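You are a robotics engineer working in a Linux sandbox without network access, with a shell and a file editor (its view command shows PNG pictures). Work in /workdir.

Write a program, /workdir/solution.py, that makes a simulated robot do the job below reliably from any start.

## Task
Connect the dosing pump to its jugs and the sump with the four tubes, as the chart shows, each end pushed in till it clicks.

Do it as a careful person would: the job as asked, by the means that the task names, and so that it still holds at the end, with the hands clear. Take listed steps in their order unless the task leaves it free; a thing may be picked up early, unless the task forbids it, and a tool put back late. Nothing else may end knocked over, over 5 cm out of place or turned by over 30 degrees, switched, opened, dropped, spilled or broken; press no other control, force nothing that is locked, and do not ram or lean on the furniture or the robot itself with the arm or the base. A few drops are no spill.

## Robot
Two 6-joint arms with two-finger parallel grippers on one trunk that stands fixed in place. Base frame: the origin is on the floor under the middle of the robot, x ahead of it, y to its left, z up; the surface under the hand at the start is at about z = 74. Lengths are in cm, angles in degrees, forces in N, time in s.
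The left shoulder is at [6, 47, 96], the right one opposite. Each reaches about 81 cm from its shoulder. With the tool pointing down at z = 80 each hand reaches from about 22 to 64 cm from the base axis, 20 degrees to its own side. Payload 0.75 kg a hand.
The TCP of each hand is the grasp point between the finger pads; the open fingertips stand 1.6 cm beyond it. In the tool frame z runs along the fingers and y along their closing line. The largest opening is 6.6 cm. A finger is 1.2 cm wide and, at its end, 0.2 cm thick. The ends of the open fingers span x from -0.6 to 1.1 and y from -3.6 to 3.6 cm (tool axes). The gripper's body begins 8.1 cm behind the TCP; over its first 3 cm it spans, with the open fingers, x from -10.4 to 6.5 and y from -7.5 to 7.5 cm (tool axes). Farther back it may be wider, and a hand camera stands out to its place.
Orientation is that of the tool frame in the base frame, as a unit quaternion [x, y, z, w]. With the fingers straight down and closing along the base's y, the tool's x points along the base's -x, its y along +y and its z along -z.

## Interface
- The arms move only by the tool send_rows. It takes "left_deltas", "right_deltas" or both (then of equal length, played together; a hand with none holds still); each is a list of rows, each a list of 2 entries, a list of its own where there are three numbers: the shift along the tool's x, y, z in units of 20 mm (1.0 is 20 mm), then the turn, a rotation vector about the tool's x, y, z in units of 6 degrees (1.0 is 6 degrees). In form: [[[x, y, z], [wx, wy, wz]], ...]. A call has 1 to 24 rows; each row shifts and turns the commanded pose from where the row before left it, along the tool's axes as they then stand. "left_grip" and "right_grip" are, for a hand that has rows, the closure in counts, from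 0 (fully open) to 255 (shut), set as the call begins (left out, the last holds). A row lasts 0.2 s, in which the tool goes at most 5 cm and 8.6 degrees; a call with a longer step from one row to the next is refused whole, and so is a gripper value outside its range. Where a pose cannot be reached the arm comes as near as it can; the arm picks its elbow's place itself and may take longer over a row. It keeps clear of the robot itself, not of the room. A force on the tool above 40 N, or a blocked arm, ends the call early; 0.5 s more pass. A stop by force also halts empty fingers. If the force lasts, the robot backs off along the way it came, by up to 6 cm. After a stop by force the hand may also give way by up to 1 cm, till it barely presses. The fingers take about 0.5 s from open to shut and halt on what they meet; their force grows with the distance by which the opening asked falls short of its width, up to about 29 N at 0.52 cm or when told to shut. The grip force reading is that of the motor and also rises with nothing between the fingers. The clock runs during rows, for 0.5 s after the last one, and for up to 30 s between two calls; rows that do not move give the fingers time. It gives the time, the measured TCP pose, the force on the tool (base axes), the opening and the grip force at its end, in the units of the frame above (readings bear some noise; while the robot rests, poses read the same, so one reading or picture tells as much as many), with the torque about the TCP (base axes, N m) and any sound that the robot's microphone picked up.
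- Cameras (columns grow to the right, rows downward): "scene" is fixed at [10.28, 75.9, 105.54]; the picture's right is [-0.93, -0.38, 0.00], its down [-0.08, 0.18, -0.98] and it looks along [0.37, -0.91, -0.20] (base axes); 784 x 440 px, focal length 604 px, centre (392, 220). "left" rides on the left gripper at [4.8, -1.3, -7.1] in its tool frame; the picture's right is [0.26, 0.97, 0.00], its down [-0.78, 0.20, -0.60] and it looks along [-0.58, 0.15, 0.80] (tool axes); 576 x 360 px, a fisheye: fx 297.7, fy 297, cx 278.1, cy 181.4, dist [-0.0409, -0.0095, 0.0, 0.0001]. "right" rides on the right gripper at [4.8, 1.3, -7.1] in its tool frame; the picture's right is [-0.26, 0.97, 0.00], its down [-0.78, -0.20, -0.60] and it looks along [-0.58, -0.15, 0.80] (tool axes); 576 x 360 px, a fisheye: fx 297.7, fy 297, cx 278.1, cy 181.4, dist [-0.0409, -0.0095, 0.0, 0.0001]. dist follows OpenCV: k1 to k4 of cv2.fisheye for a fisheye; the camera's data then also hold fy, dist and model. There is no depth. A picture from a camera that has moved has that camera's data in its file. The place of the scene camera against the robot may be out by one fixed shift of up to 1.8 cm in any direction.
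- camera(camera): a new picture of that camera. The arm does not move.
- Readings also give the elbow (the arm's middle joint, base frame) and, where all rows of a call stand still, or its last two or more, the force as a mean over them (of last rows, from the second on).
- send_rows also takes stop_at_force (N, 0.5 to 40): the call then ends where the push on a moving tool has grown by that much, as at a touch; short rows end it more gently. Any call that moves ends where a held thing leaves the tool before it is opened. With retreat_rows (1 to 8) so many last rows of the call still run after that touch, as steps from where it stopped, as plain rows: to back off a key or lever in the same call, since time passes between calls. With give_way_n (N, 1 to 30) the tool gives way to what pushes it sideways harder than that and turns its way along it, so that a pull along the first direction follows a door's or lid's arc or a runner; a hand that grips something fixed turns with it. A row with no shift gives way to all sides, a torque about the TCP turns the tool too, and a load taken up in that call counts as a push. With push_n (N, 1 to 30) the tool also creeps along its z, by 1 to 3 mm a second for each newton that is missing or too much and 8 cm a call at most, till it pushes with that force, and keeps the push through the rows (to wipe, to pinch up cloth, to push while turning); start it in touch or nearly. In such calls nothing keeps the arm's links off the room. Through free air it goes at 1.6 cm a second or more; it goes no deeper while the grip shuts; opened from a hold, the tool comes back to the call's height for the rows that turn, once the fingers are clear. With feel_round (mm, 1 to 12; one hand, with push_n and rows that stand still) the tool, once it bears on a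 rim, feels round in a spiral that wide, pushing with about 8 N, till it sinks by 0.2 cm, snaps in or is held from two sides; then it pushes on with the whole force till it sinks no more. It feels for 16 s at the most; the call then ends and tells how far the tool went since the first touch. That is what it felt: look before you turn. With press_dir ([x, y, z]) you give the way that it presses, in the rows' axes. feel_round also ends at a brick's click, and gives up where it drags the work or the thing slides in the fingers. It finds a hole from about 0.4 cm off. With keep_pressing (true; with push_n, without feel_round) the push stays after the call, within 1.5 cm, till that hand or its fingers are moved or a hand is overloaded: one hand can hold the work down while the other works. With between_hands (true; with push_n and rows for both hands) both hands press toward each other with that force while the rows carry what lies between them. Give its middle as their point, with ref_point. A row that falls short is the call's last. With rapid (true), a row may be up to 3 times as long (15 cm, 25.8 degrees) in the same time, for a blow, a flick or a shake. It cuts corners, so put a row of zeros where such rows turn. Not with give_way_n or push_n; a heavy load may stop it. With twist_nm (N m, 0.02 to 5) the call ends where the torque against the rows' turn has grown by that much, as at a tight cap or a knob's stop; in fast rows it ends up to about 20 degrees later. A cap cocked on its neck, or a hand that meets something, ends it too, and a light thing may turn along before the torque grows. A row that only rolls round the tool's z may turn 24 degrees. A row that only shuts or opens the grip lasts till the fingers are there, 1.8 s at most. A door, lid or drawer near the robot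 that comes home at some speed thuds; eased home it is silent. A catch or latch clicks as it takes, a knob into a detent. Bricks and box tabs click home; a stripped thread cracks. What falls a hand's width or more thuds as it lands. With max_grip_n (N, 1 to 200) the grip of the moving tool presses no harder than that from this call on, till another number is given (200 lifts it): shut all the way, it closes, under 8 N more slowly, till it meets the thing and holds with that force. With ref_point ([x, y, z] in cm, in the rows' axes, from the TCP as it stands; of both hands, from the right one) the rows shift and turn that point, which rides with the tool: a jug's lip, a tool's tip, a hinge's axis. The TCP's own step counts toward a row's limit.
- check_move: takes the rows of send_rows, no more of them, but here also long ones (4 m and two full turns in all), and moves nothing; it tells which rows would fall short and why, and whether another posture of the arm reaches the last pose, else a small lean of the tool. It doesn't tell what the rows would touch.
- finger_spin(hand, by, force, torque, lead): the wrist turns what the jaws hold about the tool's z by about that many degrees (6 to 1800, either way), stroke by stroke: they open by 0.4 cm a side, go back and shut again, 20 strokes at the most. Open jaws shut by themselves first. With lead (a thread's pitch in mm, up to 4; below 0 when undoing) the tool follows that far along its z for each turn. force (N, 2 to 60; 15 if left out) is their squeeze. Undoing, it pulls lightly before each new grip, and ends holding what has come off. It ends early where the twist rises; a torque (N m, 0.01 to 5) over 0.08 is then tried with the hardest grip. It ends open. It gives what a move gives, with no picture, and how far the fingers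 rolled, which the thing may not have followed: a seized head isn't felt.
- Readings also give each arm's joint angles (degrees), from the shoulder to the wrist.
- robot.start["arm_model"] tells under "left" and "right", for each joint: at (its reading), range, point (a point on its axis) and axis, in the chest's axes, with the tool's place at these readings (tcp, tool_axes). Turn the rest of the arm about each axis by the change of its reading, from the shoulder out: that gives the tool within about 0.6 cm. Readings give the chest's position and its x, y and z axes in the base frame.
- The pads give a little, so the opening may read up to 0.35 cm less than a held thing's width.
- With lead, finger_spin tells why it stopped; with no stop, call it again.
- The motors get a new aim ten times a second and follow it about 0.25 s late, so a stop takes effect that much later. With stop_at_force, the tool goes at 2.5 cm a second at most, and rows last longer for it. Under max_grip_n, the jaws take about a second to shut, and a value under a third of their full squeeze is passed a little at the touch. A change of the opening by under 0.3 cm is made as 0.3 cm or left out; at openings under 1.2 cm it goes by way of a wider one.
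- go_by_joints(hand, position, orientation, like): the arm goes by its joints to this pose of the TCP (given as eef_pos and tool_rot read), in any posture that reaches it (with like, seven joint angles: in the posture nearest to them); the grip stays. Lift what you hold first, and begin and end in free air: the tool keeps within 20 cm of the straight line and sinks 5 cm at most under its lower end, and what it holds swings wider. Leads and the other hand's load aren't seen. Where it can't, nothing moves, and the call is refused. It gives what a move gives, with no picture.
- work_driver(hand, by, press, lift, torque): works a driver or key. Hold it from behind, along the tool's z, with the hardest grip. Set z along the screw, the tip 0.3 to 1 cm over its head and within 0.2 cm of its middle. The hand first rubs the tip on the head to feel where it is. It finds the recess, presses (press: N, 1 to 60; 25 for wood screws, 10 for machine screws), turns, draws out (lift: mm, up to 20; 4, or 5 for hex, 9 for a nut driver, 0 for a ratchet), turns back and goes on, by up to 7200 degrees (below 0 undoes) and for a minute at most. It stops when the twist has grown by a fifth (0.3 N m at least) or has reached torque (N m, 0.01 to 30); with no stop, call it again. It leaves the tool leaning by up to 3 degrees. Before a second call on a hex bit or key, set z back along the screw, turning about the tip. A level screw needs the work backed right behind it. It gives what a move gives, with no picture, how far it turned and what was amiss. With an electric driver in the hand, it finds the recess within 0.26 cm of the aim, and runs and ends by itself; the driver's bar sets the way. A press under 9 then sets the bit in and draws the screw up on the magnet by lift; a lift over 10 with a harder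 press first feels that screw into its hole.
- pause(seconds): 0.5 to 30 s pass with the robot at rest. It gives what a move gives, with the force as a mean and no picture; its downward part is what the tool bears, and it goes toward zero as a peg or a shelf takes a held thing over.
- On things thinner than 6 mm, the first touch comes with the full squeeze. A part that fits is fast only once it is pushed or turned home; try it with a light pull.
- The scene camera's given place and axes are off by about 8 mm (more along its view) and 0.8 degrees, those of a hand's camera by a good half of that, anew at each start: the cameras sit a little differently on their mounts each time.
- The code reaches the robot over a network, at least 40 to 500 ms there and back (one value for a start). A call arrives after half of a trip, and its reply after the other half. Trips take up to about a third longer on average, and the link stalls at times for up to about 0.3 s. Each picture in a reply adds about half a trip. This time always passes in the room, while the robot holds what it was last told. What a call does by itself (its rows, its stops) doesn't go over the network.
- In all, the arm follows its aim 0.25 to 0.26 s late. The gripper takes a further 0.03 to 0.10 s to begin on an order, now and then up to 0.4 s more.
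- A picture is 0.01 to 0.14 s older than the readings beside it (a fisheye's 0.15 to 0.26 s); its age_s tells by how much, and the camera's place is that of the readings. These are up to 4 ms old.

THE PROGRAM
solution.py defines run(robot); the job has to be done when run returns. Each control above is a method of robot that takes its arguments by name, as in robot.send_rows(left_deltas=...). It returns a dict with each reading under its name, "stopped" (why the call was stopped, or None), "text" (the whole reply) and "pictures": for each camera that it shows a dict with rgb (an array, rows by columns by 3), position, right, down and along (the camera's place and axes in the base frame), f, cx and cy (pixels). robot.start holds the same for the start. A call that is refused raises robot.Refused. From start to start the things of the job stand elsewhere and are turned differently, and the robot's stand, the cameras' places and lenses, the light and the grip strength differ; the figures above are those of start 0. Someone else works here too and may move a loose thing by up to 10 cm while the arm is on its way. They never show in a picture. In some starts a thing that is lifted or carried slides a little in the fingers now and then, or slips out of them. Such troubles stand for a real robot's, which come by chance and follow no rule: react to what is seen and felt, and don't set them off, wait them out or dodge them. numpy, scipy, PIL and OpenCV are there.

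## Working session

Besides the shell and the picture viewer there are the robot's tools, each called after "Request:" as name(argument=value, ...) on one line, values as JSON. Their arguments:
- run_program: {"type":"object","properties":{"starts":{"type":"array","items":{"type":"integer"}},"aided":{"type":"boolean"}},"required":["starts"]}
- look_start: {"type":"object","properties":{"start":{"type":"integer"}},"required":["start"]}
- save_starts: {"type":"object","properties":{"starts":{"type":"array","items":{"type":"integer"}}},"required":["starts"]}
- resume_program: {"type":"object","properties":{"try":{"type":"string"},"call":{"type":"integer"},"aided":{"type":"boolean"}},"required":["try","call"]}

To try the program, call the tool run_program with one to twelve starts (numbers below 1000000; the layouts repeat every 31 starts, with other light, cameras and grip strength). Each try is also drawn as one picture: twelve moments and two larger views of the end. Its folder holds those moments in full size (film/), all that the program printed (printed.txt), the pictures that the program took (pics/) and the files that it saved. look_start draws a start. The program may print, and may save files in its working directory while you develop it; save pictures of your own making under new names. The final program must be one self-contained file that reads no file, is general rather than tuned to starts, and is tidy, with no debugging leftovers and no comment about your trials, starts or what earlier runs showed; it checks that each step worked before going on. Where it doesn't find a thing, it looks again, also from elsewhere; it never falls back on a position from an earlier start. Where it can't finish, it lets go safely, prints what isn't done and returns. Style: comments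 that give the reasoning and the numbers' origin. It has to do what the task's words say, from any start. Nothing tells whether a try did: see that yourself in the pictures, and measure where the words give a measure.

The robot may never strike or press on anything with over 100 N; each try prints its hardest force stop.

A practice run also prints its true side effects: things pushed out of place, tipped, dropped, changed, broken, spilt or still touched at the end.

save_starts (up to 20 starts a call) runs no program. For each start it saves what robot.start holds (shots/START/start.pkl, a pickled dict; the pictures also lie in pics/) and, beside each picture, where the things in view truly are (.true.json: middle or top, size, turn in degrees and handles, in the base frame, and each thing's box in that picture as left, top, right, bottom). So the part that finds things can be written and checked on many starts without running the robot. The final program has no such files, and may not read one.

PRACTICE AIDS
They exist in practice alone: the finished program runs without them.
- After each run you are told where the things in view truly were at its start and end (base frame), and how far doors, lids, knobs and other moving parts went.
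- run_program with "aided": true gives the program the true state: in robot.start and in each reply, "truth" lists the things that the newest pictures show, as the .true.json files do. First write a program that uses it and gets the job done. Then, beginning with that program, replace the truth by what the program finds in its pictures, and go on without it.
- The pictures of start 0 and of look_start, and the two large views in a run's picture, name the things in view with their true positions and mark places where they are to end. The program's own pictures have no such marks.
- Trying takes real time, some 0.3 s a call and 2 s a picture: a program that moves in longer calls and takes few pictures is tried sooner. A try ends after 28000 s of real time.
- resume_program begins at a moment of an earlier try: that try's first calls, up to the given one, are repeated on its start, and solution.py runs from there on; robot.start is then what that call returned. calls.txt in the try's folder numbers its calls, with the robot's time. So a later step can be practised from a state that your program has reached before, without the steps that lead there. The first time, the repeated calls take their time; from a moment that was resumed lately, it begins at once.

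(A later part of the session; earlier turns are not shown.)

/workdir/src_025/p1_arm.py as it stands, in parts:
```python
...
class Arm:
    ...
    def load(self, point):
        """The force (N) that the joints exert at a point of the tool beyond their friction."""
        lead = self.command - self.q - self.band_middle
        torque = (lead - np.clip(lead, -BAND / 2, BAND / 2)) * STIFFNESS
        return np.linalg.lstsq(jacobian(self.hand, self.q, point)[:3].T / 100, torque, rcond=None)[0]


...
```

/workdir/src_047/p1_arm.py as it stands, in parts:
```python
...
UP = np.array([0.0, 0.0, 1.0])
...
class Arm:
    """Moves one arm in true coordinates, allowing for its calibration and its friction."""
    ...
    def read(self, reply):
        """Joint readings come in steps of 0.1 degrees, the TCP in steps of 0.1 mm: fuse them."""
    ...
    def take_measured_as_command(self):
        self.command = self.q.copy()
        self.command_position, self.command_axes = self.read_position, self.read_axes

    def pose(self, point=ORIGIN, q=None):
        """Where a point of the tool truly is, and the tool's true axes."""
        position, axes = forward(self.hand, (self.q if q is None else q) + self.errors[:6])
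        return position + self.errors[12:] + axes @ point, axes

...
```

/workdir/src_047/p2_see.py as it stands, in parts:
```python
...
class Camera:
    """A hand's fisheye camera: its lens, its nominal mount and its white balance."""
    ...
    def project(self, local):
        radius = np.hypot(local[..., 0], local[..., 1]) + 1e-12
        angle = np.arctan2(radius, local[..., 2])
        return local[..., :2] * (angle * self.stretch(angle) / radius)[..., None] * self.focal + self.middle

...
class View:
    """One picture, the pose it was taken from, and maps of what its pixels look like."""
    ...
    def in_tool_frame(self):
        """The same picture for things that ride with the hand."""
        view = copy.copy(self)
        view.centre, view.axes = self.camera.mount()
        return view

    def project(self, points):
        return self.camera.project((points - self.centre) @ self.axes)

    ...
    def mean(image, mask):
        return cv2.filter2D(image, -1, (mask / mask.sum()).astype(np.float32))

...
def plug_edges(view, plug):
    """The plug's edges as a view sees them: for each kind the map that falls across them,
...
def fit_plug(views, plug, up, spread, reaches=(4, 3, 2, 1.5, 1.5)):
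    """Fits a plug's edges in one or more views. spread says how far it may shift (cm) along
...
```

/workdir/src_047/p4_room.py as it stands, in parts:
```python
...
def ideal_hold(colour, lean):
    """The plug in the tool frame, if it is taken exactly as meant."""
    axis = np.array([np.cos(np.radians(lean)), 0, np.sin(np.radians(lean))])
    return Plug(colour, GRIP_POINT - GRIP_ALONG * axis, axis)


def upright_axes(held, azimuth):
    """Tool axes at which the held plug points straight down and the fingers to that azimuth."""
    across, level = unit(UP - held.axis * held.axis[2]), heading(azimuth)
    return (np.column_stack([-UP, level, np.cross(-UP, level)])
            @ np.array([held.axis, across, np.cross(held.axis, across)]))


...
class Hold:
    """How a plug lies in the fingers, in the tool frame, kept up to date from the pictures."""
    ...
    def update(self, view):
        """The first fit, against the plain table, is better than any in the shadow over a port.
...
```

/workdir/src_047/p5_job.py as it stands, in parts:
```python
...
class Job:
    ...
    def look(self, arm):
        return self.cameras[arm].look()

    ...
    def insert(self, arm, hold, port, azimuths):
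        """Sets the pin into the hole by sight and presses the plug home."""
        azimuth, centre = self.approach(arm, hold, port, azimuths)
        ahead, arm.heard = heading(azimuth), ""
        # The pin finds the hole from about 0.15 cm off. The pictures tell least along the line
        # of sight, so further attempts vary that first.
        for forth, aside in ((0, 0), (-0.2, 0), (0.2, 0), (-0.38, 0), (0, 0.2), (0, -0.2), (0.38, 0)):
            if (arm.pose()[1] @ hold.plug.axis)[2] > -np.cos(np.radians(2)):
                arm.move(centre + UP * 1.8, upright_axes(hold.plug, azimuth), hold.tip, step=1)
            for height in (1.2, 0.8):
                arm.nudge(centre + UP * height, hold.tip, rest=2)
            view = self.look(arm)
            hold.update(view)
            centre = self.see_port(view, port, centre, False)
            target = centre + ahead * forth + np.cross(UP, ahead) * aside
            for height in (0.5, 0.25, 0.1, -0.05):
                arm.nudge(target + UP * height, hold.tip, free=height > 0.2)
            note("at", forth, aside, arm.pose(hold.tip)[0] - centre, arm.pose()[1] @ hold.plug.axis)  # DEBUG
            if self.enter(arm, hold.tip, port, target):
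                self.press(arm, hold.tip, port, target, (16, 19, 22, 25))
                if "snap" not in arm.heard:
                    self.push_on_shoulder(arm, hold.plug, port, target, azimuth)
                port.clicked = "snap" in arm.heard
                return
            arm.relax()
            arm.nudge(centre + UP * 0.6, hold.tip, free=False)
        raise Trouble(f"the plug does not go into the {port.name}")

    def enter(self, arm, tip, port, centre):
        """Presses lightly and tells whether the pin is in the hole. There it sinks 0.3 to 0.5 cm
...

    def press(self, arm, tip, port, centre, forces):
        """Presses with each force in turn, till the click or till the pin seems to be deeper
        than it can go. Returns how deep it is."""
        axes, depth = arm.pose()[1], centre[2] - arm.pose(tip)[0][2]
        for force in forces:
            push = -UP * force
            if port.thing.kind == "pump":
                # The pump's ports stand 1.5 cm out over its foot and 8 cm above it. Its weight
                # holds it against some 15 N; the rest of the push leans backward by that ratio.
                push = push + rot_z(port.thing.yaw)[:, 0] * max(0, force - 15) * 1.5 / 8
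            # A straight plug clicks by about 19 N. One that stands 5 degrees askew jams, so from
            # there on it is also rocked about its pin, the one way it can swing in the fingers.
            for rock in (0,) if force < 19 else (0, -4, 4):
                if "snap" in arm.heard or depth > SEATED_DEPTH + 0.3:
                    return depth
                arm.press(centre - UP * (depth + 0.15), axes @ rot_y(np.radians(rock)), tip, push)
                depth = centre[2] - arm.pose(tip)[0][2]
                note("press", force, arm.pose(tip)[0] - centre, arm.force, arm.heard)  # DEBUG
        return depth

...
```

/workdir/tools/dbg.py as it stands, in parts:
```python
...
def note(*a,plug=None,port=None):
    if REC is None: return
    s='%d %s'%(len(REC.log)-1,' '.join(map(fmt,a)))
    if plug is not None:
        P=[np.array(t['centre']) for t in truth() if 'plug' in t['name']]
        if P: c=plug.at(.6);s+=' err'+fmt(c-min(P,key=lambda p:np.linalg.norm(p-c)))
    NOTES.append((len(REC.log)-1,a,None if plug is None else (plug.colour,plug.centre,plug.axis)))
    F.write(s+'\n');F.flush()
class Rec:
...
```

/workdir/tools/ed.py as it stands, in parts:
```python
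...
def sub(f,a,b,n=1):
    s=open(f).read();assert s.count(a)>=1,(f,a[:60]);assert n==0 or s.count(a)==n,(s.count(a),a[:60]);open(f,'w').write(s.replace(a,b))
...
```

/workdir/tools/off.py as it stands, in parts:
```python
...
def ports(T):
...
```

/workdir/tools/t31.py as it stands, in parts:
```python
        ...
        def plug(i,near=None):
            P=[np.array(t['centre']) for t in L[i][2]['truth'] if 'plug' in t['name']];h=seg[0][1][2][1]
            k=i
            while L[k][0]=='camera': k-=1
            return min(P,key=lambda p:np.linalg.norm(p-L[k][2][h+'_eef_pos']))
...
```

```bash
cd /workdir && cmp solution.py v/solution_047.py && cat tools/res.py res_solution.py tools/dbg.py | head -150; sed -n 60,135p src/p2_see.py
```

```text
"""resume harness: rebuild the Job at a call of an earlier dev run (call = the last camera call of find_new for a second plug)"""
import numpy as np,pickle,glob,types,dbg,traceback,time
import p5_job as J
def resume(robot,run,call,upto=99):
    d=sorted(glob.glob(f'/workdir/runs/{run}*'))[0];L=pickle.load(open(d+'/log.pkl','rb'));S=pickle.load(open(d+'/state.pkl','rb'));N=S['notes']
    rec=dbg.REC=dbg.Rec(robot);dbg.F=open('notes.txt','w');now=robot.start
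    rec.log=L[:call+1];rec.start=L[0][2]
    j=J.Job(rec);J.print=lambda s:dbg.note('P:',s)
    k=call
    while L[k][0]=='camera': k-=1
    for a in j.arms:
        a.errors=S['errors'][a.hand];a.read(L[k][2])
        first=next(l for l in L if l[0]=='camera' and l[1]['camera']==a.hand)
        # replay the commands, so that the commanded pose is known
        a.read(L[0][2]);a.take_measured_as_command();got=False
        for n,kw,r in L[1:call+1]:
            if n=='camera' and kw['camera']==a.hand and not got: J.View(j.cameras[a],r['pictures'][a.hand]['rgb']);got=True
            if n=='send_rows' and a.hand+'_deltas' in kw:
                for s,w in kw[a.hand+'_deltas']:
                    a.command_position=a.command_position+a.command_axes@(np.array(s)*2);a.command_axes=a.command_axes@J.turn(np.radians(np.array(w)*6))
                a.read(r);a.command=J.inverse(a.hand,a.command_position,a.command_axes)
                if r['stopped'] or 'out of reach' in r['text']: a.take_measured_as_command()
    for t,(p,y) in zip(j.room.things,S['things']): t.position,t.yaw=p,y
    x,y,_=j.room.pump.position;j.room.walls.append((x+13,x+40,y-25,y+25,101))
    P=[n for n in N if n[1][0]=='plugs'][0][1][1];j.room.plugs=[J.Plug(c,p,J.heading(b)) for c,p,b in P]
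    W=[n for n in N if n[1][0]=='way'];cur=next(n for n in W if n[0]>=call);port=cur[1][1];started=False;done=0
    try:
        for first,second,plugs in j.plan():
            if not started:
                if first.name==port: started=True
                else:
                    j.room.plugs=[p for p in j.room.plugs if p not in plugs];first.taken=first.clicked=True
                    if second.name==port:
                        started=True;j.attach(second,[],cur[1][2][2],anchor=first.centre);done+=1
                    else: second.taken=second.clicked=True
                    continue
            if done>=upto: break
            j.connect(first,second,plugs);done+=1
        j.free_hands()
    except Exception as e: dbg.note('EXC',traceback.format_exc());print('EXC',repr(e)[:200])
    finally:
        pickle.dump(rec.log,open('log.pkl','wb'))
        pickle.dump(dict(errors=S['errors'],notes=[n for n in N if n[0]<call]+dbg.NOTES,things=S['things']),open('state.pkl','wb'))
        print('calls',len(rec.log),'taken',sum(p.clicked for t in j.room.things for p in t.ports))
import sys;sys.path.insert(0,'/workdir/tools');sys.path.insert(0,'/workdir/src')
import res
def run(robot): res.resume(robot,'043_start330',218,1)
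import numpy as np,pickle,traceback,time,cv2
np.set_printoptions(precision=2,suppress=True,linewidth=220)
REC=None;F=None;NOTES=[]
def fmt(x):
    if isinstance(x,(float,np.floating)): return '%.2f'%x
    if isinstance(x,(list,tuple)): return '('+' '.join(map(fmt,x))+')'
    if isinstance(x,np.ndarray): return '['+' '.join('%.2f'%v for v in x.ravel())+']'
    return str(x)
def truth():
    for n,k,r in REC.log[::-1]:
        if r.get('truth'): return r['truth']
    return []
def note(*a,plug=None,port=None):
    if REC is None: return
    s='%d %s'%(len(REC.log)-1,' '.join(map(fmt,a)))
    if plug is not None:
        P=[np.array(t['centre']) for t in truth() if 'plug' in t['name']]
        if P: c=plug.at(.6);s+=' err'+fmt(c-min(P,key=lambda p:np.linalg.norm(p-c)))
    NOTES.append((len(REC.log)-1,a,None if plug is None else (plug.colour,plug.centre,plug.axis)))
    F.write(s+'\n');F.flush()
class Rec:
    def __init__(s,robot):
        s.robot=robot;s.start=robot.start;s.Refused=robot.Refused;s.log=[('start',{},dict(robot.start))]
    def __getattr__(s,name):
        def f(**k):
            r=getattr(s.robot,name)(**k);s.log.append((name,k,dict(r)));return r
        return f
def harness(M,robot):
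    global REC,F
    REC=Rec(robot);F=open('notes.txt','w');jobs=[];init=M.Job.__init__
    def new(self,r): jobs.append(self);init(self,r)
    M.Job.__init__=new
    t=time.time();M.print=lambda s:note('P:',s.replace('(the readings are from after the stop); the commanded pose is now the measured one','').replace('the force on the tool passed its limit','F'))
    try: M.run(REC)
    except Exception as e:
        note('EXC',traceback.format_exc());print('EXC',len(REC.log),repr(e)[:200])
    finally:
        j=jobs[0]
        pickle.dump(REC.log,open('log.pkl','wb'))
        pickle.dump(dict(errors={a.hand:a.errors for a in j.arms},notes=NOTES,things=[(t.position,t.yaw) for t in j.room.things]),open('state.pkl','wb'))
        print('calls',len(REC.log),'taken',sum(p.clicked for t in j.room.things for p in t.ports),'t %.0f cpu %.0f'%(time.time()-t,time.process_time()))

    def look(self):
        return View(self, self.arm.robot.camera(camera=self.arm.hand)["pictures"][self.arm.hand]["rgb"])


class View:
    """One picture, the pose it was taken from, and maps of what its pixels look like."""

    def __init__(self, camera, rgb):
        self.camera, self.q, self.plugs = camera, camera.arm.q.copy(), {}
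        self.place()
        if camera.gains is None:
            # The strip between the robot and the things is mostly bare table.
            strip = np.array([[x, y, TABLE] for x in np.arange(26, 42, 0.5) for y in np.arange(-35, 35, 0.5)])
            seen = sample(rgb.astype(np.float32), self.project(strip))
            seen = seen[(seen[:, 0] > 90) & (seen.max(1) < 252)]
            camera.gains = TABLE_TINT / np.median(seen / seen[:, :1], 0) if len(seen) else np.ones(3)
        self.image = cv2.GaussianBlur(rgb.astype(np.float32), (0, 0), 0.6) * camera.gains.astype(np.float32)
        red, green, blue = np.moveaxis(self.image, -1, 0)
        self.tint = {"red": red - green, "blue": blue - red}
        self.coloured = colour_maps(self.image)
        self.white = ramp(blue / (red + 1), 0.78, 0.9) * ramp(green, 55, 90) * (1 - self.coloured["blue"])
        self.pale = self.image.min(2)

    def place(self):
        position, axes = self.camera.mount()
        self.centre, self.tool = self.camera.arm.pose(position, self.q)
        self.axes = self.tool @ axes

    def in_tool_frame(self):
        """The same picture for things that ride with the hand."""
        view = copy.copy(self)
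        view.centre, view.axes = self.camera.mount()
        return view

    def project(self, points):
        return self.camera.project((points - self.centre) @ self.axes)

    def shows(self, point):
        """Whether a point lies inside the picture, with some pixels to spare."""
        pixel = self.project(point)
        return (pixel > 5).all() and (pixel < np.array(self.pale.shape[::-1]) - 5).all()

    def rays(self, pixels):
        return self.camera.unproject(pixels) @ self.axes.T

    def on_plane(self, pixels, height):
        rays = self.rays(pixels)
        return self.centre + rays * ((height - self.centre[2]) / rays[..., 2])[..., None]

    def slopes(self, points):
        """Pixels per cm along x, y and z at these points."""
        pixels = self.project(points)
        return np.stack([(self.project(points + e * 0.01) - pixels) * 100 for e in np.eye(3)], -1)

    def normals(self, points, tangents, outward):
        """Picture directions square to the tangents of an edge, on its outward side."""
        slopes = self.slopes(points)
        normals = unit(np.einsum("nij,nj->ni", slopes, tangents)[:, ::-1] * [1, -1])
        return normals * np.sign(np.einsum("ni,nij,nj->n", normals, slopes, outward))[:, None], slopes


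def find_edges(image, pixels, normals, reach):
    """How far along each normal the image falls most steeply, and how steeply. In a colour
    image any change counts, and the outermost clear one is taken: a highlight on metal has
    far steeper edges than the metal's outline. One with colour inside it is a tube's edge."""
    margin = np.ceil(reach) + 1
    steps = np.arange(-margin, margin + 0.01, 0.5)
    profile = sample(image, pixels[:, None] + steps[:, None] * normals[:, None])
    fall, steps = profile[:, :-2] - profile[:, 2:], steps[1:-1]
    if image.ndim == 3:
        fall = np.linalg.norm(fall, axis=-1) / np.sqrt(3)
        fall = np.pad(fall, ((0, 0), (1, 1)), constant_values=np.inf)
        peaks = (fall[:, 1:-1] >= fall[:, :-2]) & (fall[:, 1:-1] > fall[:, 2:])
        inner = sample(image, pixels[:, None] + (steps[:, None] - 1.5) * normals[:, None])
        fall = fall[:, 1:-1] * (sum(colour_maps(inner).values()) < 0.5)
```

```bash
cd /workdir && sed -n 228,420p src/p2_see.py; cat tools/t16.py
```

```text
# Plugs: a metal pin, a white body with a coloured band, a white tail and the tube
# ---------------------------------------------------------------------------------------

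# Places along the plug's axis from the middle of its band, and radii, measured in close-ups.
PIN_TIP, BODY_FRONT, BAND_HALF, SHOULDER_AT, TAIL_END = 2.63, 1.72, 0.3, -0.65, -1.49
BODY_RADIUS, TAIL_RADIUS, PIN_RADIUS = 0.75, 0.4, 0.26


class Plug:
    """A plug's colour, the middle of its band and the way its pin points."""

    def __init__(self, colour, centre, axis, score=1.0):
        self.colour, self.centre, self.axis, self.score = colour, centre, axis, score

    def at(self, along):
        return self.centre + self.axis * along

    @property
    def dip(self):
        return np.arcsin(-self.axis[2])

    def moved(self, position, axes):
        return Plug(self.colour, position + axes @ self.centre, axes @ self.axis, self.score)


def rest_height(dip):
    """The band's height over the table when the plug dips by this angle, on its body or pin."""
    return max(BODY_RADIUS * np.cos(dip) + (BODY_FRONT - 0.15) * np.sin(dip),
               PIN_RADIUS + (PIN_TIP - PIN_RADIUS) * np.sin(dip))


def find_plugs(view, colour, dips=(0,), floor=TABLE, near=None, least=0.4):
    """Plugs resting on a floor, best first. Each coloured pixel beside a white one is tried as
    the band, with every heading and dip (degrees), against the look of a plug."""
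    coloured = view.coloured[colour]
    rows, columns = np.nonzero((coloured > 0.35) & (cv2.dilate(view.white, np.ones((15, 15))) > 0.6))
    pixels = np.column_stack([columns, rows]).astype(float)
    pixels = pixels[view.rays(pixels)[:, 2] < -0.4]
    spots = view.on_plane(pixels, floor + 1.4)
    keep = (spots[:, 0] > 15) & (spots[:, 0] < 75) & (abs(spots[:, 1]) < 60)
    if near is not None:
        keep &= np.linalg.norm((spots - near[0])[:, :2], axis=1) < near[1]
    if not keep.any():
        return []
    pixels = pixels[keep][np.unique(np.round(spots[keep, :2] / 0.17), axis=0, return_index=True)[1]]

    def patch(places, angles, radius):
        return [(s, radius * np.sin(np.radians(a)), radius * np.cos(np.radians(a)) - BODY_RADIUS)
                for s in places for a in angles]

    parts = [patch([0], [-45, -20, 0, 20, 45], 0.75), patch([0.7, 1.05, 1.4], [-40, 0, 40], 0.75),
             patch([-0.5], [-25, 0, 25], 0.68) + patch([-1.05], [0], 0.35), patch([-1.9, -2.3], [0], 0.2),
             patch([0, 0.6, 1.2], [-90, 90], 1.15)]
    ends, template = np.cumsum([len(part) for part in parts])[:-1], np.concatenate(parts)
    looks = np.dstack([coloured, view.white]).astype(np.float32)
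    best = [(0.0, None, None)] * len(pixels)
    for dip in np.radians(dips):
        height = floor + rest_height(dip)
        spots = view.on_plane(pixels, height + 0.6)
        toward, slopes = unit(view.centre - spots), view.slopes(spots)
        for angle in range(0, 360, 10):
            axis = heading(angle) * np.cos(dip) - UP * np.sin(dip)
            facing = unit(toward - np.outer(toward @ axis, axis))
            frame = slopes @ np.stack([np.broadcast_to(axis, facing.shape), np.cross(axis, facing), facing], -1)
            seen = sample(looks, pixels[:, None] + template @ frame.transpose(0, 2, 1))
            band, body, tail, tube, beside = (part.mean(1) for part in np.split(seen, ends, 1))
            score = (band[:, 0] * body[:, 1] ** 1.5 * (0.25 + 0.75 * tail[:, 1]) * (1 - tail[:, 0])
                     * (0.4 + 0.6 * tube[:, 0]) * (1 - 0.8 * beside.sum(1).clip(0, 1)))
            for i in np.nonzero(score > least)[0]:
                if score[i] > best[i][0]:
                    ray = spots[i] - BODY_RADIUS * facing[i] - view.centre
                    best[i] = score[i], view.centre + ray * (height - view.centre[2]) / ray[2], axis
    plugs = []
    for score, centre, axis in sorted((b for b in best if b[0]), key=lambda b: -b[0]):
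        if all(np.linalg.norm(view.project(centre) - view.project(p.centre))
               > 1.2 * view.camera.focal[0] / np.linalg.norm(centre - view.centre) for p in plugs):
            plugs.append(Plug(colour, centre, axis, score))
    return plugs


def plug_edges(view, plug):
    """The plug's edges as a view sees them: for each kind the map that falls across them,
    their points, tangents and outward directions."""
    axis, toward = plug.axis, view.centre - plug.centre
    level = toward - (toward @ axis) * axis
    facing = unit(level)
    side = np.cross(axis, facing)

    def arcs(along, radius, span, count, sense):
        angles = np.radians(np.linspace(-span, span, count))[:, None]
        return (plug.at(along) + radius * (facing * np.cos(angles) + side * np.sin(angles)),
                side * np.cos(angles) - facing * np.sin(angles), np.tile(axis * sense, (count, 1)))

    def flanks(first, last, radius, count):
        cosine = min(radius / np.linalg.norm(level), 0.99)
        sense = np.repeat([1, -1], count)[:, None]
        along = np.tile(np.linspace(first, last, count), 2)[:, None]
        return (plug.at(along) + radius * (facing * cosine + side * sense * np.sqrt(1 - cosine ** 2)),
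                np.tile(axis, (2 * count, 1)), side * sense)

    ball = plug.at(PIN_TIP - PIN_RADIUS)
    sight = unit(view.centre - ball)
    ahead = unit(axis - (axis @ sight) * sight)
    angles = np.radians([-40, -20, 0, 20, 40])[:, None]
    rim = ahead * np.cos(angles) + np.cross(sight, ahead) * np.sin(angles)
    tint = view.tint[plug.colour]
    return [(tint, *arcs(BAND_HALF, BODY_RADIUS, 60, 11, 1)),
            (tint, *arcs(-BAND_HALF, BODY_RADIUS, 60, 11, -1)),
            (tint, *flanks(-0.15, 0.15, BODY_RADIUS, 3)),
            (view.pale, *flanks(0.45, 1.45, BODY_RADIUS, 9)),
            (tint, *arcs(TAIL_END, TAIL_RADIUS, 22, 4, 1)),
            (view.image, *flanks(-1.35, -1.0, TAIL_RADIUS, 4)),
            (view.image, *flanks(2.05, 2.4, PIN_RADIUS, 4)),
            (view.image, ball + PIN_RADIUS * rim, np.cross(sight, rim), rim)]


def fit_plug(views, plug, up, spread, reaches=(4, 3, 2, 1.5, 1.5)):
    """Fits a plug's edges in one or more views. spread says how far it may shift (cm) along
    its axis, sideways and along `up`, and swing (degrees) sideways and along `up`. The score
    of the result is the share of edge points that agree."""
    sideways = unit(np.cross(up, plug.axis))
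    frame = np.column_stack([plug.axis, sideways, np.cross(plug.axis, sideways)])
    prior = np.diag(1 / np.r_[spread[:3], np.radians(spread[3:]), 0.3, 0.3])
    # The unknowns: shift, swing, and how many pixels blur widens the band and the body by.
    state = np.zeros(7)

    def fitted():
        return Plug(plug.colour, plug.centre + frame @ state[:3], unit(frame @ np.r_[1, state[3:5]]))

    for reach in reaches:
        rows, misses, weights, now = [], [], [], fitted()
        for view in views:
            for image, points, tangents, outward in plug_edges(view, now):
                normals, slopes = view.normals(points, tangents, outward)
                offset, steepness = find_edges(image, view.project(points), normals, reach)
                shift = np.einsum("ni,nij->nj", normals, slopes)
                swing = np.cross(points - now.centre, shift) @ np.column_stack([frame[:, 2], -frame[:, 1]])
                blur = np.tile([image is view.tint[plug.colour], image is view.pale], (len(points), 1))
                rows.append(np.column_stack([shift @ frame, swing, blur]))
                misses.append(offset - blur @ state[5:])
                weights.append(ramp(steepness, 2, 8))
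        rows, misses, weights = map(np.concatenate, (rows, misses, weights))
        step = robust_step(rows, misses, weights / 0.7 ** 2, prior, -prior @ state, 0.35 * reach)
        state += step
    result = fitted()
    result.score = np.mean((weights > 0.5) & (abs(misses - rows @ step) < 0.9))
    return result


def settle(view, plug):
    """Refines a plug in one view and slides it along the line of sight till it rests on the table."""
    plug = fit_plug([view], plug, UP, (0.5, 0.5, 0.5, 20, 20), (3, 2, 1.5))
    ray, height = plug.centre - view.centre, TABLE + rest_height(max(0, plug.dip))
    return Plug(plug.colour, view.centre + ray * (height - view.centre[2]) / ray[2], plug.axis)


def triangulate(views, plugs):
    """The plug that two views show as these two, or None if their lines of sight do not meet."""
    eyes = np.array([view.centre for view in views])
    rays = unit(np.array([plug.centre for plug in plugs]) - eyes)
    lengths = np.linalg.lstsq(rays.T * [1, -1], eyes[1] - eyes[0], rcond=None)[0]
    ends = eyes + rays * lengths[:, None]
    if np.linalg.norm(ends[0] - ends[1]) > 0.6 or not 0.2 < ends[0][2] - TABLE < 12:
        return None
    # The axis lies in one plane through each camera.
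    planes = unit(np.cross(rays, [plug.axis for plug in plugs]))
    axis = np.linalg.solve(planes.T @ planes + 0.03 * np.eye(3), plugs[0].axis + plugs[1].axis)
    return Plug(plugs[0].colour, ends.mean(0), unit(axis))


def see_plugs(views, colour, around):
    """Plugs in any attitude, within 30 cm of a place, that the last view and an earlier one agree on."""
    for view in views:
        if colour not in view.plugs:
            view.plugs[colour] = [settle(view, plug) for plug in find_plugs(
                view, colour, (0, 20, 35, 50, 65), near=(around, 30), least=0.3)[:6]]
    found = []
    for other in views[:-1]:
        pair = [views[-1], other]
        ours, theirs = (view.plugs[colour] for view in pair)
        for guess in ours + theirs + [triangulate(pair, (a, b)) for a in ours for b in theirs]:
            if guess is not None:
                plug = fit_plug(pair, guess, UP, (0.6, 0.6, 0.6, 20, 20), (6, 4, 3, 2, 1.5, 1.5))
                hover = plug.centre[2] - TABLE - rest_height(max(0, plug.dip))
                if plug.score > 0.55 and hover > -0.6:
                    found.append((plug.score - 0.1 * min(abs(hover), 2), plug))
    plugs = []
    for _, plug in sorted(found, key=lambda entry: -entry[0]):
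        # Two plugs side by side also seem to meet at a false height, on the same lines of sight.
        if all(unit(plug.centre - view.centre) @ unit(known.centre - view.centre) < 0.999
               for known in plugs for view in views):
            plugs.append(plug)
    return plugs
from ov import *
ims=[]
for spec in sys.argv[1].split():
    run,cs=spec.split(':');A,C,V,S=loadc(run,M)
    for c in map(int,cs.split(',')):
        c=min(k for k in V if k>=c)
        crop=eval(sys.argv[4]) if len(sys.argv)>4 else (0,0,576,360)
        ims.append(draw(V[c],[M.Plug(*n[2]) for n in S['notes'] if n[0]==c and n[2]],float(sys.argv[3]),crop))
mont(ims,'/workdir/v/a.png',int(sys.argv[2]),1)
```

```bash
cd /workdir/tools && cat > t60.py <<'E'
import sys;sys.path.insert(0,'/workdir/src')
import numpy as np,pickle,cv2,types,dbg
import p5_job as J, p4_room as R
L=pickle.load(open('/workdir/runs/048_start506/log.pkl','rb'));S=pickle.load(open('/workdir/runs/048_start506/state.pkl','rb'))
rob=types.SimpleNamespace(start=L[0][2]);arm=J.Arm(rob,'right');arm.errors=S['errors']['right'];cam=J.Camera(arm)
first=next(l for l in L if l[0]=='camera' and l[1]['camera']=='right');arm.read(first[2]);J.View(cam,first[2]['pictures']['right']['rgb'])
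R.note=lambda *a,**k:print(' '.join(map(dbg.fmt,a)))
def view(f): return J.View(cam,cv2.imread(f)[...,::-1].copy())
arm.opening=1.3
P='/workdir/runs/047_start506/pics/%03d_right.png'
files=[P%136,P%143,P%145,P%148,'/workdir/runs/049_start506/pics/155_right.png','/workdir/runs/050_start506/pics/162_right.png']
h=None;ims=[]
for f in files:
    v=view(f)
    if h is None: h=J.Hold(arm,J.ideal_hold('blue',40),v)
    else:
        try: h.update(v)
        except Exception as e: print(e)
    t=v.in_tool_frame();fit=J.fit_plug([t],h.plug,np.array([0,1.,0]),(.5,.4,.08,10,2),(5,3,2,1.5,1.5))
    print(f[-13:],'lean %.1f side %.1f'%(np.degrees(np.arcsin(h.plug.axis[2])),np.degrees(h.plug.axis[1])),h.plug.centre,'| refit lean %.1f side %.1f'%(np.degrees(np.arcsin(fit.axis[2])),np.degrees(fit.axis[1])),fit.centre,'%.2f'%fit.score)
    im=cv2.imread(f);im=(255*(im/255.)**.7).astype(np.uint8);x0,y0,k=230,90,4
    im=cv2.resize(im[y0:y0+150,x0:x0+110],None,fx=k,fy=k,interpolation=cv2.INTER_CUBIC)
    for e in J.plug_edges(t,h.plug):
        for p in t.project(e[1]): cv2.circle(im,(int((p[0]-x0+.5)*k),int((p[1]-y0+.5)*k)),1,(0,255,0),-1)
    ims.append(im)
cv2.imwrite('/workdir/v/a.png',np.vstack([np.hstack(ims[:3]),np.hstack(ims[3:])]))
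E
python t60.py
```

```text
Traceback (most recent call last):
  File "/workdir/tools/t60.py", line 6, in <module>
    first=next(l for l in L if l[0]=='camera' and l[1]['camera']=='right');arm.read(first[2]);J.View(cam,first[2]['pictures']['right']['rgb'])
                                                                           ~~~~~~~~^^^^^^^^^^
  File "/workdir/src/p1_arm.py", line 161, in read
    self.read_position = np.array(reply[hand + "_eef_pos"])
                                  ~~~~~^^^^^^^^^^^^^^^^^^^
KeyError: 'right_eef_pos'
```

View /workdir/v/a.png

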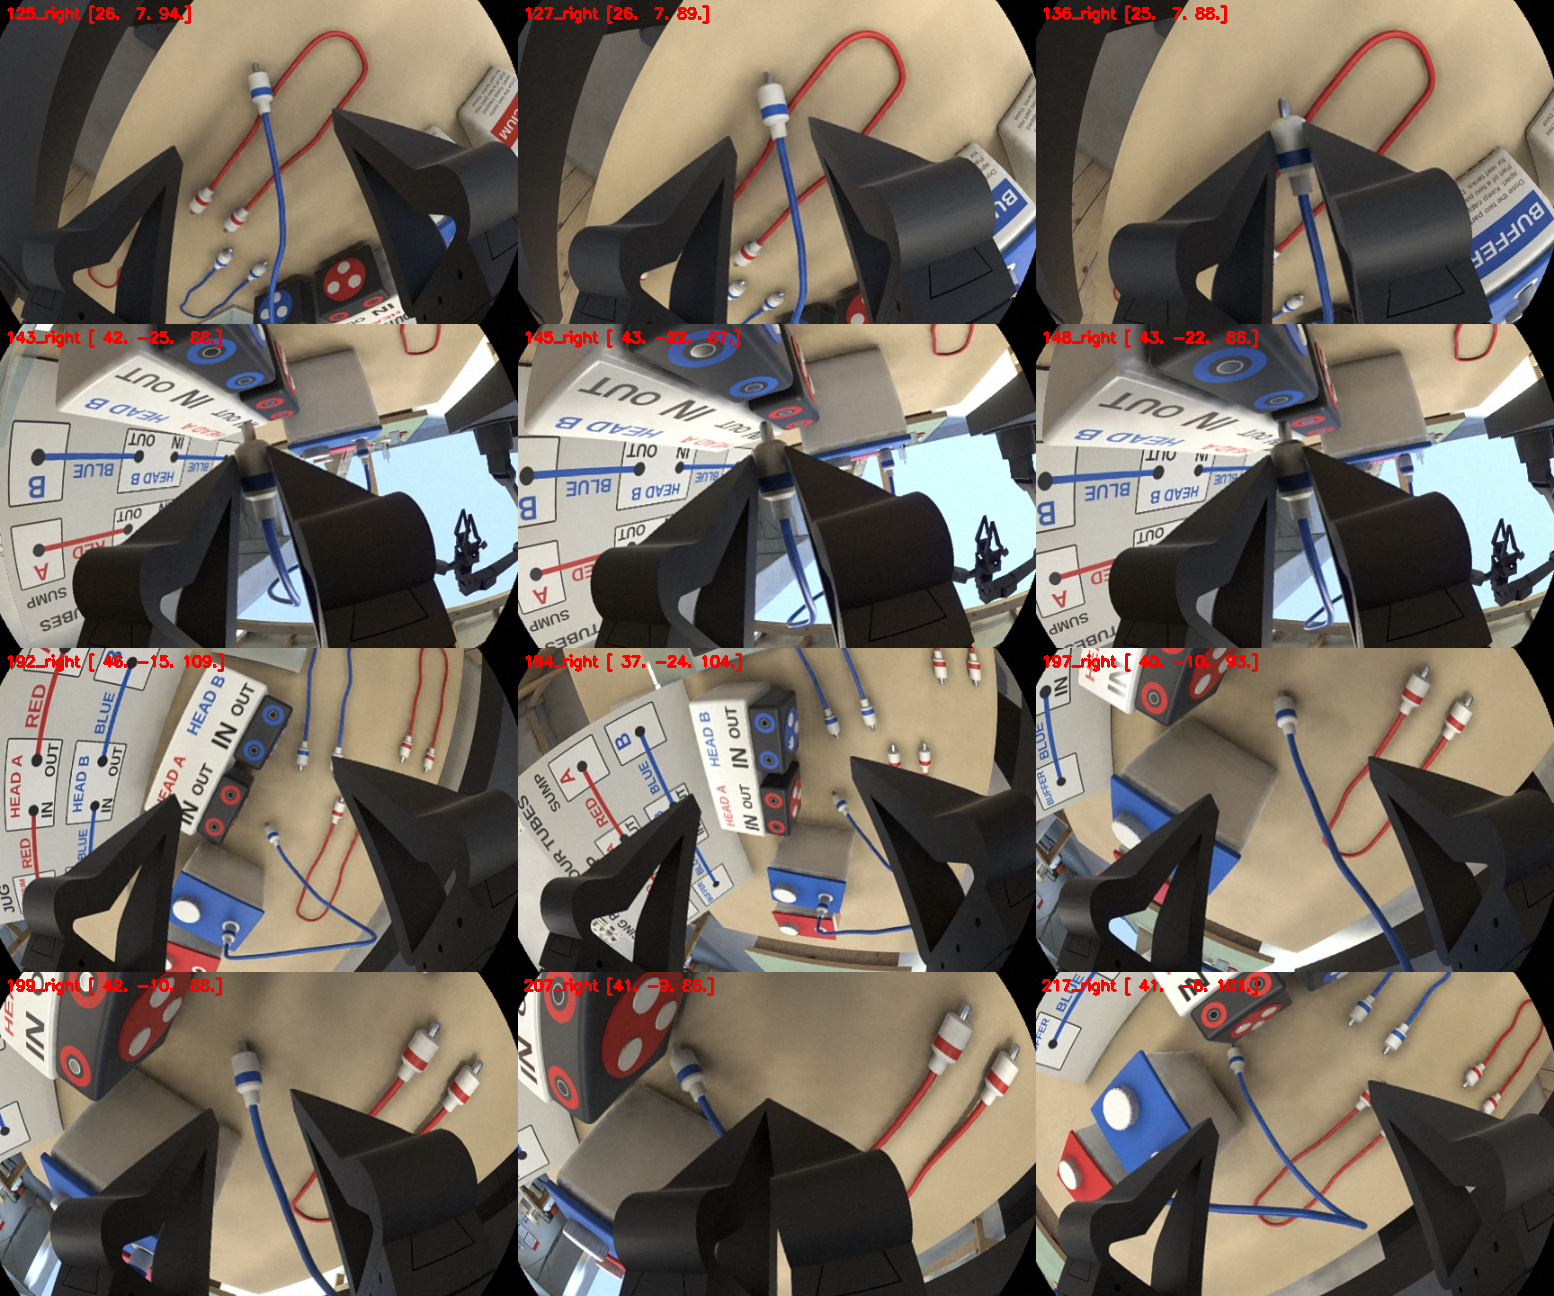

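```bash
cd /workdir/tools && python - <<'E'
s=open('t60.py').read()
s=s.replace("first=next(l for l in L if l[0]=='camera' and l[1]['camera']=='right');arm.read(first[2]);","i=next(i for i,l in enumerate(L) if l[0]=='camera' and l[1]['camera']=='right');first=L[i];arm.read(L[i-1][2]);")
open('t60.py','w').write(s)
E
python t60.py && cp ../v/a.png ../v/b.png
```

```text
held [-0.53 0.07 1.30] [0.81 -0.00 0.59] (0.79 0.77 0.24 0.13 0.77 0.11 0.11)
136_right.png lean 36.2 side -0.1 [-0.53  0.07  1.3 ] | refit lean 36.3 side -0.3 [-0.54  0.07  1.32] 0.75
hold change 0.32 -0.00 0.92
143_right.png lean 35.9 side -0.1 [-0.53  0.07  1.3 ] | refit lean 35.2 side 0.9 [-0.5   0.03  1.28] 0.68
hold change 1.19 -0.00 1.00
145_right.png lean 35.0 side -0.1 [-0.52  0.07  1.31] | refit lean 33.5 side 1.1 [-0.45  0.04  1.23] 0.63
hold change 0.78 -0.00 1.00
148_right.png lean 35.4 side -0.1 [-0.53  0.07  1.3 ] | refit lean 30.8 side 1.8 [-0.31  0.08  1.09] 0.62
hold change 5.67 -0.01 0.96
155_right.png lean 30.5 side -0.1 [-0.5   0.07  1.34] | refit lean 31.0 side -1.6 [-0.57  0.03  1.41] 0.63
hold change 9.11 -0.04 0.73
162_right.png lean 27.1 side -0.1 [-0.51  0.07  1.36] | refit lean 32.3 side -0.9 [-0.88 -0.02  1.73] 0.65
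```

```bash
cd /workdir/tools && cat > t61.py <<'E'
import glob,pickle,numpy as np,sys
sys.path.insert(0,'/workdir/src')
rows=[]
for f in sorted(glob.glob('/workdir/runs/0[2-4]*/state.pkl')):
    try: N=pickle.load(open(f,'rb'))['notes']
    except Exception: continue
    cur=None
    for c,a,_ in N:
        if a[0]=='held':
            ce,ax=a[1],a[2];d=np.array([.02,0,1])-ce;cur=dict(run=f.split('/')[-2],c=c,perp=-(d@np.array([-ax[2],0,ax[0]])),f=0,snap=False,sw=0);rows.append(cur)
        elif cur and a[0]=='hold change': cur['sw']=a[1]
        elif cur and a[0]=='press':
            cur['f']=max(cur['f'],a[1]);cur['snap']|='snap' in a[4]
        elif cur and a[0]=='shoulder': cur['f']=40
R=[r for r in {(round(r['perp'],4),r['c']):r for r in rows}.values() if r['f']]
print(len(R))
for lo,hi in((-9,-.2),(-.2,0),(0,.1),(.1,.2),(.2,.3),(.3,.4),(.4,.5),(.5,9)):
    s=[r for r in R if lo<=r['perp']<hi]
    print(lo,hi,len(s),'hard',sum(r['f']>19 for r in s),'nosnap',sum(not r['snap'] for r in s),'swing %.1f'%np.mean([abs(r['sw']) for r in s] or [0]))
for r in R:
    if r['f']>19 or r['perp']>.4: print(r['run'],r['c'],'%.2f'%r['perp'],r['f'],r['snap'],'%.1f'%r['sw'])
E
python t61.py | head -70
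cat > /tmp/e.py <<'E'
from ed import *
f="../src/p5_job.py"
sub(f,"""            if (arm.pose()[1] @ hold.plug.axis)[2] > -np.cos(np.radians(2)):
""","""            if hold.tilt > 2:
""")
sub(f,"""                self.press(arm, hold.tip, port, target, (16, 19, 22, 25))
""","""                target = self.straighten(arm, hold, target, azimuth)
                self.press(arm, hold.tip, port, target, (16, 19, 22, 25))
""")
sub(f,"""    def press(self, arm, tip, port, centre, forces):
""","""    def straighten(self, arm, hold, centre, azimuth):
        \"\"\"A plug held near the fingertips can swing between them as its pin enters, and would jam.
        If it has, this turns it upright about the pin. Returns where the hole is.\"\"\"
        for _ in range(3):
            try:
                hold.update(self.look(arm))
            except Trouble:
                break
            note("tilt", hold.tilt)  # DEBUG
            if "snap" in arm.heard or hold.tilt < 4:
                break
            pin = arm.pose(hold.tip)[0]
            centre = np.r_[pin[:2], centre[2]]
            arm.press(pin, upright_axes(hold.plug, azimuth), hold.tip, -UP * 7)
        return centre

    def press(self, arm, tip, port, centre, forces):
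""")
sub("../src/p4_room.py","""    @property
    def firm(self):
""","""    @property
    def tilt(self):
        \"\"\"How many degrees the pin points away from straight down.\"\"\"
        return np.degrees(np.arccos(min(1, -self.arm.pose()[1][2] @ self.plug.axis)))

    @property
    def firm(self):
""")
E
PYTHONPATH=. python /tmp/e.py
cat > jam.py <<'E'
import sys;sys.path.insert(0,'/workdir/src')
import numpy as np,pickle,cv2,types,dbg
import p5_job as J
def go(robot,straight):
    L=pickle.load(open('/workdir/runs/048_start506/log.pkl','rb'));S=pickle.load(open('/workdir/runs/048_start506/state.pkl','rb'))
    rec=dbg.REC=dbg.Rec(robot);dbg.F=sys.stdout
    j=J.Job(rec);arm=j.right;arm.errors=S['errors']['right'];cam=j.cameras[arm]
    i=next(i for i,l in enumerate(L) if l[0]=='camera' and l[1]['camera']=='right');arm.read(L[i-1][2]);J.View(cam,L[i][2]['pictures']['right']['rgb'])
    for t,(p,y) in zip(j.room.things,S['things']): t.position,t.yaw=p,y
    arm.read(robot.start)
    V=[J.View(cam,cv2.imread('/workdir/runs/047_start506/pics/%03d_right.png'%k)[...,::-1].copy()) for k in (136,143,145,148)]
    h=J.Hold(arm,J.ideal_hold('blue',40),V[0])
    for v in V[1:]: h.update(v)
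    port=j.room.pump.ports[2];target=np.r_[arm.pose(h.tip)[0][:2],port.centre[2]+.04]
    d=(arm.read_axes.T@[0,0,-.03]).tolist()
    r=robot.send_rows(right_deltas=[[d,[0,0,0]]]*14,stop_at_force=1.5);print('stopped',r['stopped']);arm.read(r);arm.take_measured_as_command()
    print('entered',j.enter(arm,h.tip,port,target))
    if straight: target=j.straighten(arm,h,target,70)
    j.press(arm,h.tip,port,target,(16,19,22,25))
    print('heard',arm.heard,[(t['centre'],t['tilt']) for t in robot.camera(camera='right')['truth'] if 'blue tube plug' in t['name']][:2])
E
cd .. && cat > solution.py <<'E'
import sys;sys.path.insert(0,'/workdir/tools')
import jam
def run(robot): jam.go(robot,False)
E
```

```text
Traceback (most recent call last):
  File "/workdir/tools/t61.py", line 13, in <module>
    cur['f']=max(cur['f'],a[1]);cur['snap']|='snap' in a[4]
                                                       ~^^^
IndexError: tuple index out of range
```

Request:
resume_program(try="047_start506", call=125, aided=true)

```text
start 506: the program crashed; ended at 224 s after 0 calls; force stops 0; side effects: dose b in plug is still touched; picture: runs/052_start506/film.png
truly, at the start (base frame, cm): red dosing tube middle [32.2, 2.6, 74.4]; red tube plug middle [30.8, -8.9, 74.8], turned 5.0 degrees; red tube plug middle [34.9, -8.7, 74.8], turned 178.0 degrees; blue dosing tube middle [32.6, 14.7, 74.4]; blue tube plug middle [26.9, 4.0, 74.8], turned 151.0 degrees; blue tube plug middle [33.7, 3.0, 74.8], turned -98.0 degrees; red dosing tube middle [26.2, -31.5, 74.4]; red tube plug middle [23.6, -20.1, 74.8], turned 3.0 degrees; red tube plug middle [28.2, -20.0, 74.8], turned 179.0 degrees; blue dosing tube middle [41.7, -25.4, 74.4]; blue tube plug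 middle [37.5, -14.5, 74.8], turned -172.0 degrees; blue tube plug middle [42.0, -13.7, 74.8], turned 13.0 degrees; nano sump middle [51.7, -34.3, 79.3], turned -89.0 degrees; buffer jug middle [47.3, 6.9, 79.9], turned -101.0 degrees; calcium jug middle [49.5, 19.0, 79.9], turned -90.0 degrees; twin dosing pump middle [51.9, -11.2, 78.0], turned -101.0 degrees
truly, at the end (base frame, cm): red dosing tube middle [32.2, 2.6, 74.4]; red tube plug middle [30.8, -8.9, 74.8], turned 3.0 degrees; red tube plug middle [34.9, -8.7, 74.8], turned -177.0 degrees; blue dosing tube middle [49.4, -2.7, 93.6]; blue tube plug middle [44.3, 7.5, 85.8], turned 78.0 degrees; blue tube plug middle [47.9, -13.0, 84.0], turned -75.0 degrees; red dosing tube middle [26.2, -31.5, 74.4]; red tube plug middle [28.2, -20.0, 74.8], turned 179.0 degrees; blue dosing tube middle [41.7, -25.4, 74.4]; blue tube plug middle [37.5, -14.5, 74.8], turned -172.0 degrees; blue tube plug middle [42.0, -13.7, 74.8], turned 13.0 degrees; twin dosing pump middle [51.9, -11.2, 78.0], turned -101.0 degrees; nano sump middle [51.7, -34.3, 79.3], turned -89.0 degrees; buffer jug middle [47.3, 7.0, 79.9], turned -101.0 degrees; tubing chart middle [71.7, -3.8, 87.3], turned -94.0 degrees; calcium jug middle [49.5, 19.0, 79.9], turned -90.0 degrees
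Traceback (most recent call last):
  File "solution.py", line 3, in run
    def run(robot): jam.go(robot,False)
                    ~~~~~~^^^^^^^^^^^^^
  File "/workdir/tools/jam.py", line 7, in go
    j=J.Job(rec);arm=j.right;arm.errors=S['errors']['right'];cam=j.cameras[arm]
  File "/workdir/src/p5_job.py", line 36, in __init__
    self.cameras = {arm: Camera(arm) for arm in self.arms}
                         ~~~~~~^^^^^
  File "/workdir/src/p2_see.py", line 30, in __init__
    picture = arm.robot.start["pictures"][arm.hand]
              ~~~~~~~~~~~~~~~~~~~~~~~~~~~^^^^^^^^^^
KeyError: 'left'
```

```bash
cd /workdir && sed -i 's/False/True/' solution.py
```

```text
(no output)
```

Request:
resume_program(try="047_start506", call=125, aided=true)

```text
start 506: the program crashed; ended at 224 s after 0 calls; force stops 0; side effects: dose b in plug is still touched; picture: runs/053_start506/film.png
truly, at the start (base frame, cm): red dosing tube middle [32.2, 2.6, 74.4]; red tube plug middle [30.8, -8.9, 74.8], turned 5.0 degrees; red tube plug middle [34.9, -8.7, 74.8], turned 178.0 degrees; blue dosing tube middle [32.6, 14.7, 74.4]; blue tube plug middle [26.9, 4.0, 74.8], turned 151.0 degrees; blue tube plug middle [33.7, 3.0, 74.8], turned -98.0 degrees; red dosing tube middle [26.2, -31.5, 74.4]; red tube plug middle [23.6, -20.1, 74.8], turned 3.0 degrees; red tube plug middle [28.2, -20.0, 74.8], turned 179.0 degrees; blue dosing tube middle [41.7, -25.4, 74.4]; blue tube plug middle [37.5, -14.5, 74.8], turned -172.0 degrees; blue tube plug middle [42.0, -13.7, 74.8], turned 13.0 degrees; nano sump middle [51.7, -34.3, 79.3], turned -89.0 degrees; buffer jug middle [47.3, 6.9, 79.9], turned -101.0 degrees; calcium jug middle [49.5, 19.0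, 79.9], turned -90.0 degrees; twin dosing pump middle [51.9, -11.2, 78.0], turned -101.0 degrees
truly, at the end (base frame, cm): red dosing tube middle [32.2, 2.6, 74.4]; red tube plug middle [30.8, -8.9, 74.8], turned 3.0 degrees; red tube plug middle [34.9, -8.7, 74.8], turned -177.0 degrees; blue dosing tube middle [49.4, -2.7, 93.6]; blue tube plug middle [44.3, 7.5, 85.8], turned 78.0 degrees; blue tube plug middle [47.9, -13.0, 84.0], turned -75.0 degrees; red dosing tube middle [26.2, -31.5, 74.4]; red tube plug middle [28.2, -20.0, 74.8], turned 179.0 degrees; blue dosing tube middle [41.7, -25.4, 74.4]; blue tube plug middle [37.5, -14.5, 74.8], turned -172.0 degrees; blue tube plug middle [42.0, -13.7, 74.8], turned 13.0 degrees; twin dosing pump middle [51.9, -11.2, 78.0], turned -101.0 degrees; nano sump middle [51.7, -34.3, 79.3], turned -89.0 degrees; buffer jug middle [47.3, 7.0, 79.9], turned -101.0 degrees; tubing chart middle [71.7, -3.8, 87.3], turned -94.0 degrees; calcium jug middle [49.5, 19.0, 79.9], turned -90.0 degrees
Traceback (most recent call last):
  File "solution.py", line 3, in run
    def run(robot): jam.go(robot,True)
                    ~~~~~~^^^^^^^^^^^^
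  File "/workdir/tools/jam.py", line 7, in go
    j=J.Job(rec);arm=j.right;arm.errors=S['errors']['right'];cam=j.cameras[arm]
  File "/workdir/src/p5_job.py", line 36, in __init__
    self.cameras = {arm: Camera(arm) for arm in self.arms}
                         ~~~~~~^^^^^
  File "/workdir/src/p2_see.py", line 30, in __init__
    picture = arm.robot.start["pictures"][arm.hand]
              ~~~~~~~~~~~~~~~~~~~~~~~~~~~^^^^^^^^^^
KeyError: 'left'
```

```bash
cd /workdir && cp v/solution_047.py solution.py
```

```text
(no output)
```

```bash
cd /workdir/tools && sed -i "s/cur\['snap'\]|='snap' in a\[4\]/cur['snap']|='snap' in str(a[-1])/" t61.py && python t61.py | head -70; sed -i 's/rec=dbg.REC=dbg.Rec(robot);/rec=dbg.REC=dbg.Rec(robot);rec.start=L[0][2];/' jam.py; cd .. && cat > solution.py <<'E'
import sys;sys.path.insert(0,'/workdir/tools')
import jam
def run(robot): jam.go(robot,False)
E
```

```text
950
-9 -0.2 38 hard 6 nosnap 7 swing 0.6
-0.2 0 307 hard 9 nosnap 4 swing 0.9
0 0.1 288 hard 14 nosnap 6 swing 0.8
0.1 0.2 161 hard 15 nosnap 4 swing 0.8
0.2 0.3 93 hard 4 nosnap 5 swing 2.0
0.3 0.4 44 hard 8 nosnap 3 swing 1.5
0.4 0.5 7 hard 2 nosnap 0 swing 0.7
0.5 9 12 hard 1 nosnap 6 swing 0.7
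020_start19 115 -0.03 28 False 0.0
020_start4 76 -0.22 24 True 0.0
021_start13 63 -0.03 20 True 0.1
021_start19 107 0.06 20 True 0.2
021_start27 63 0.14 20 False 1.4
022_start0 253 0.65 17 True 0.3
022_start0 360 0.54 17 True 0.3
022_start13 63 0.11 29 False 0.4
022_start13 232 -0.01 32 False 98.8
022_start13 309 0.39 20 True 0.6
022_start13 515 -0.22 29 False 0.0
022_start14 246 0.27 23 True 1.0
022_start14 388 0.37 20 True 0.5
022_start19 316 -0.47 26 False 0.0
022_start27 63 0.18 20 True 0.3
022_start27 144 0.15 20 True 0.2
022_start27 189 -0.09 20 True 0.2
022_start27 225 0.36 20 True 0.1
022_start27 348 0.09 20 True 0.1
022_start27 383 0.37 20 True 0.8
022_start4 115 -0.28 20 True 0.2
022_start4 197 0.28 32 False 99.0
022_start4 259 -0.04 20 True 0.0
023_start0 137 0.69 7 False 1.7
023_start0 157 0.64 7 False 1.2
023_start0 170 0.52 7 False 1.0
023_start0 183 0.60 7 False 1.7
023_start0 195 0.62 7 False 1.0
023_start0 208 0.65 7 False 0.1
023_start0 220 0.66 19 True 0.0
023_start0 346 0.01 40 True 0.3
023_start0 394 0.21 40 False 0.9
023_start13 193 -0.02 22 True 0.0
023_start14 301 -0.06 40 False 0.1
023_start14 426 0.15 25 True 0.7
023_start4 191 0.03 25 True 0.1
024_start0 64 0.20 40 True 0.4
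024_start1 317 0.50 13 True 0.4
024_start1 385 0.66 19 True 0.1
024_start14 241 0.09 40 True 0.3
024_start4 275 0.44 19 True 0.3
025_start100 142 0.39 40 True 0.4
025_start104 240 0.12 40 False 0.4
025_start105 233 0.01 40 True 0.6
025_start98 314 0.19 40 True 0.3
027_start110 268 0.15 40 True 0.1
027_start116 361 0.14 40 True 0.3
028_start119 113 0.07 40 True 0.3
028_start160 140 0.03 40 False 2.3
028_start166 85 0.39 40 True 2.5
028_start166 234 0.03 40 False 0.6
030_start166 129 0.45 40 True 0.2
030_start216 248 0.46 16 True 1.1
030_start218 381 0.43 13 True 1.3
030_start99 63 0.53 22 True 0.3
032_start230 272 0.12 22 True 0.3
032_start232 192 -0.08 40 True 0.2
032_start232 332 0.21 40 True 0.3
032_start239 164 0.08 40 False 11.0
033_start244 63 0.57 19 True 1.2
033_start245 295 0.05 22 True 4.0
```

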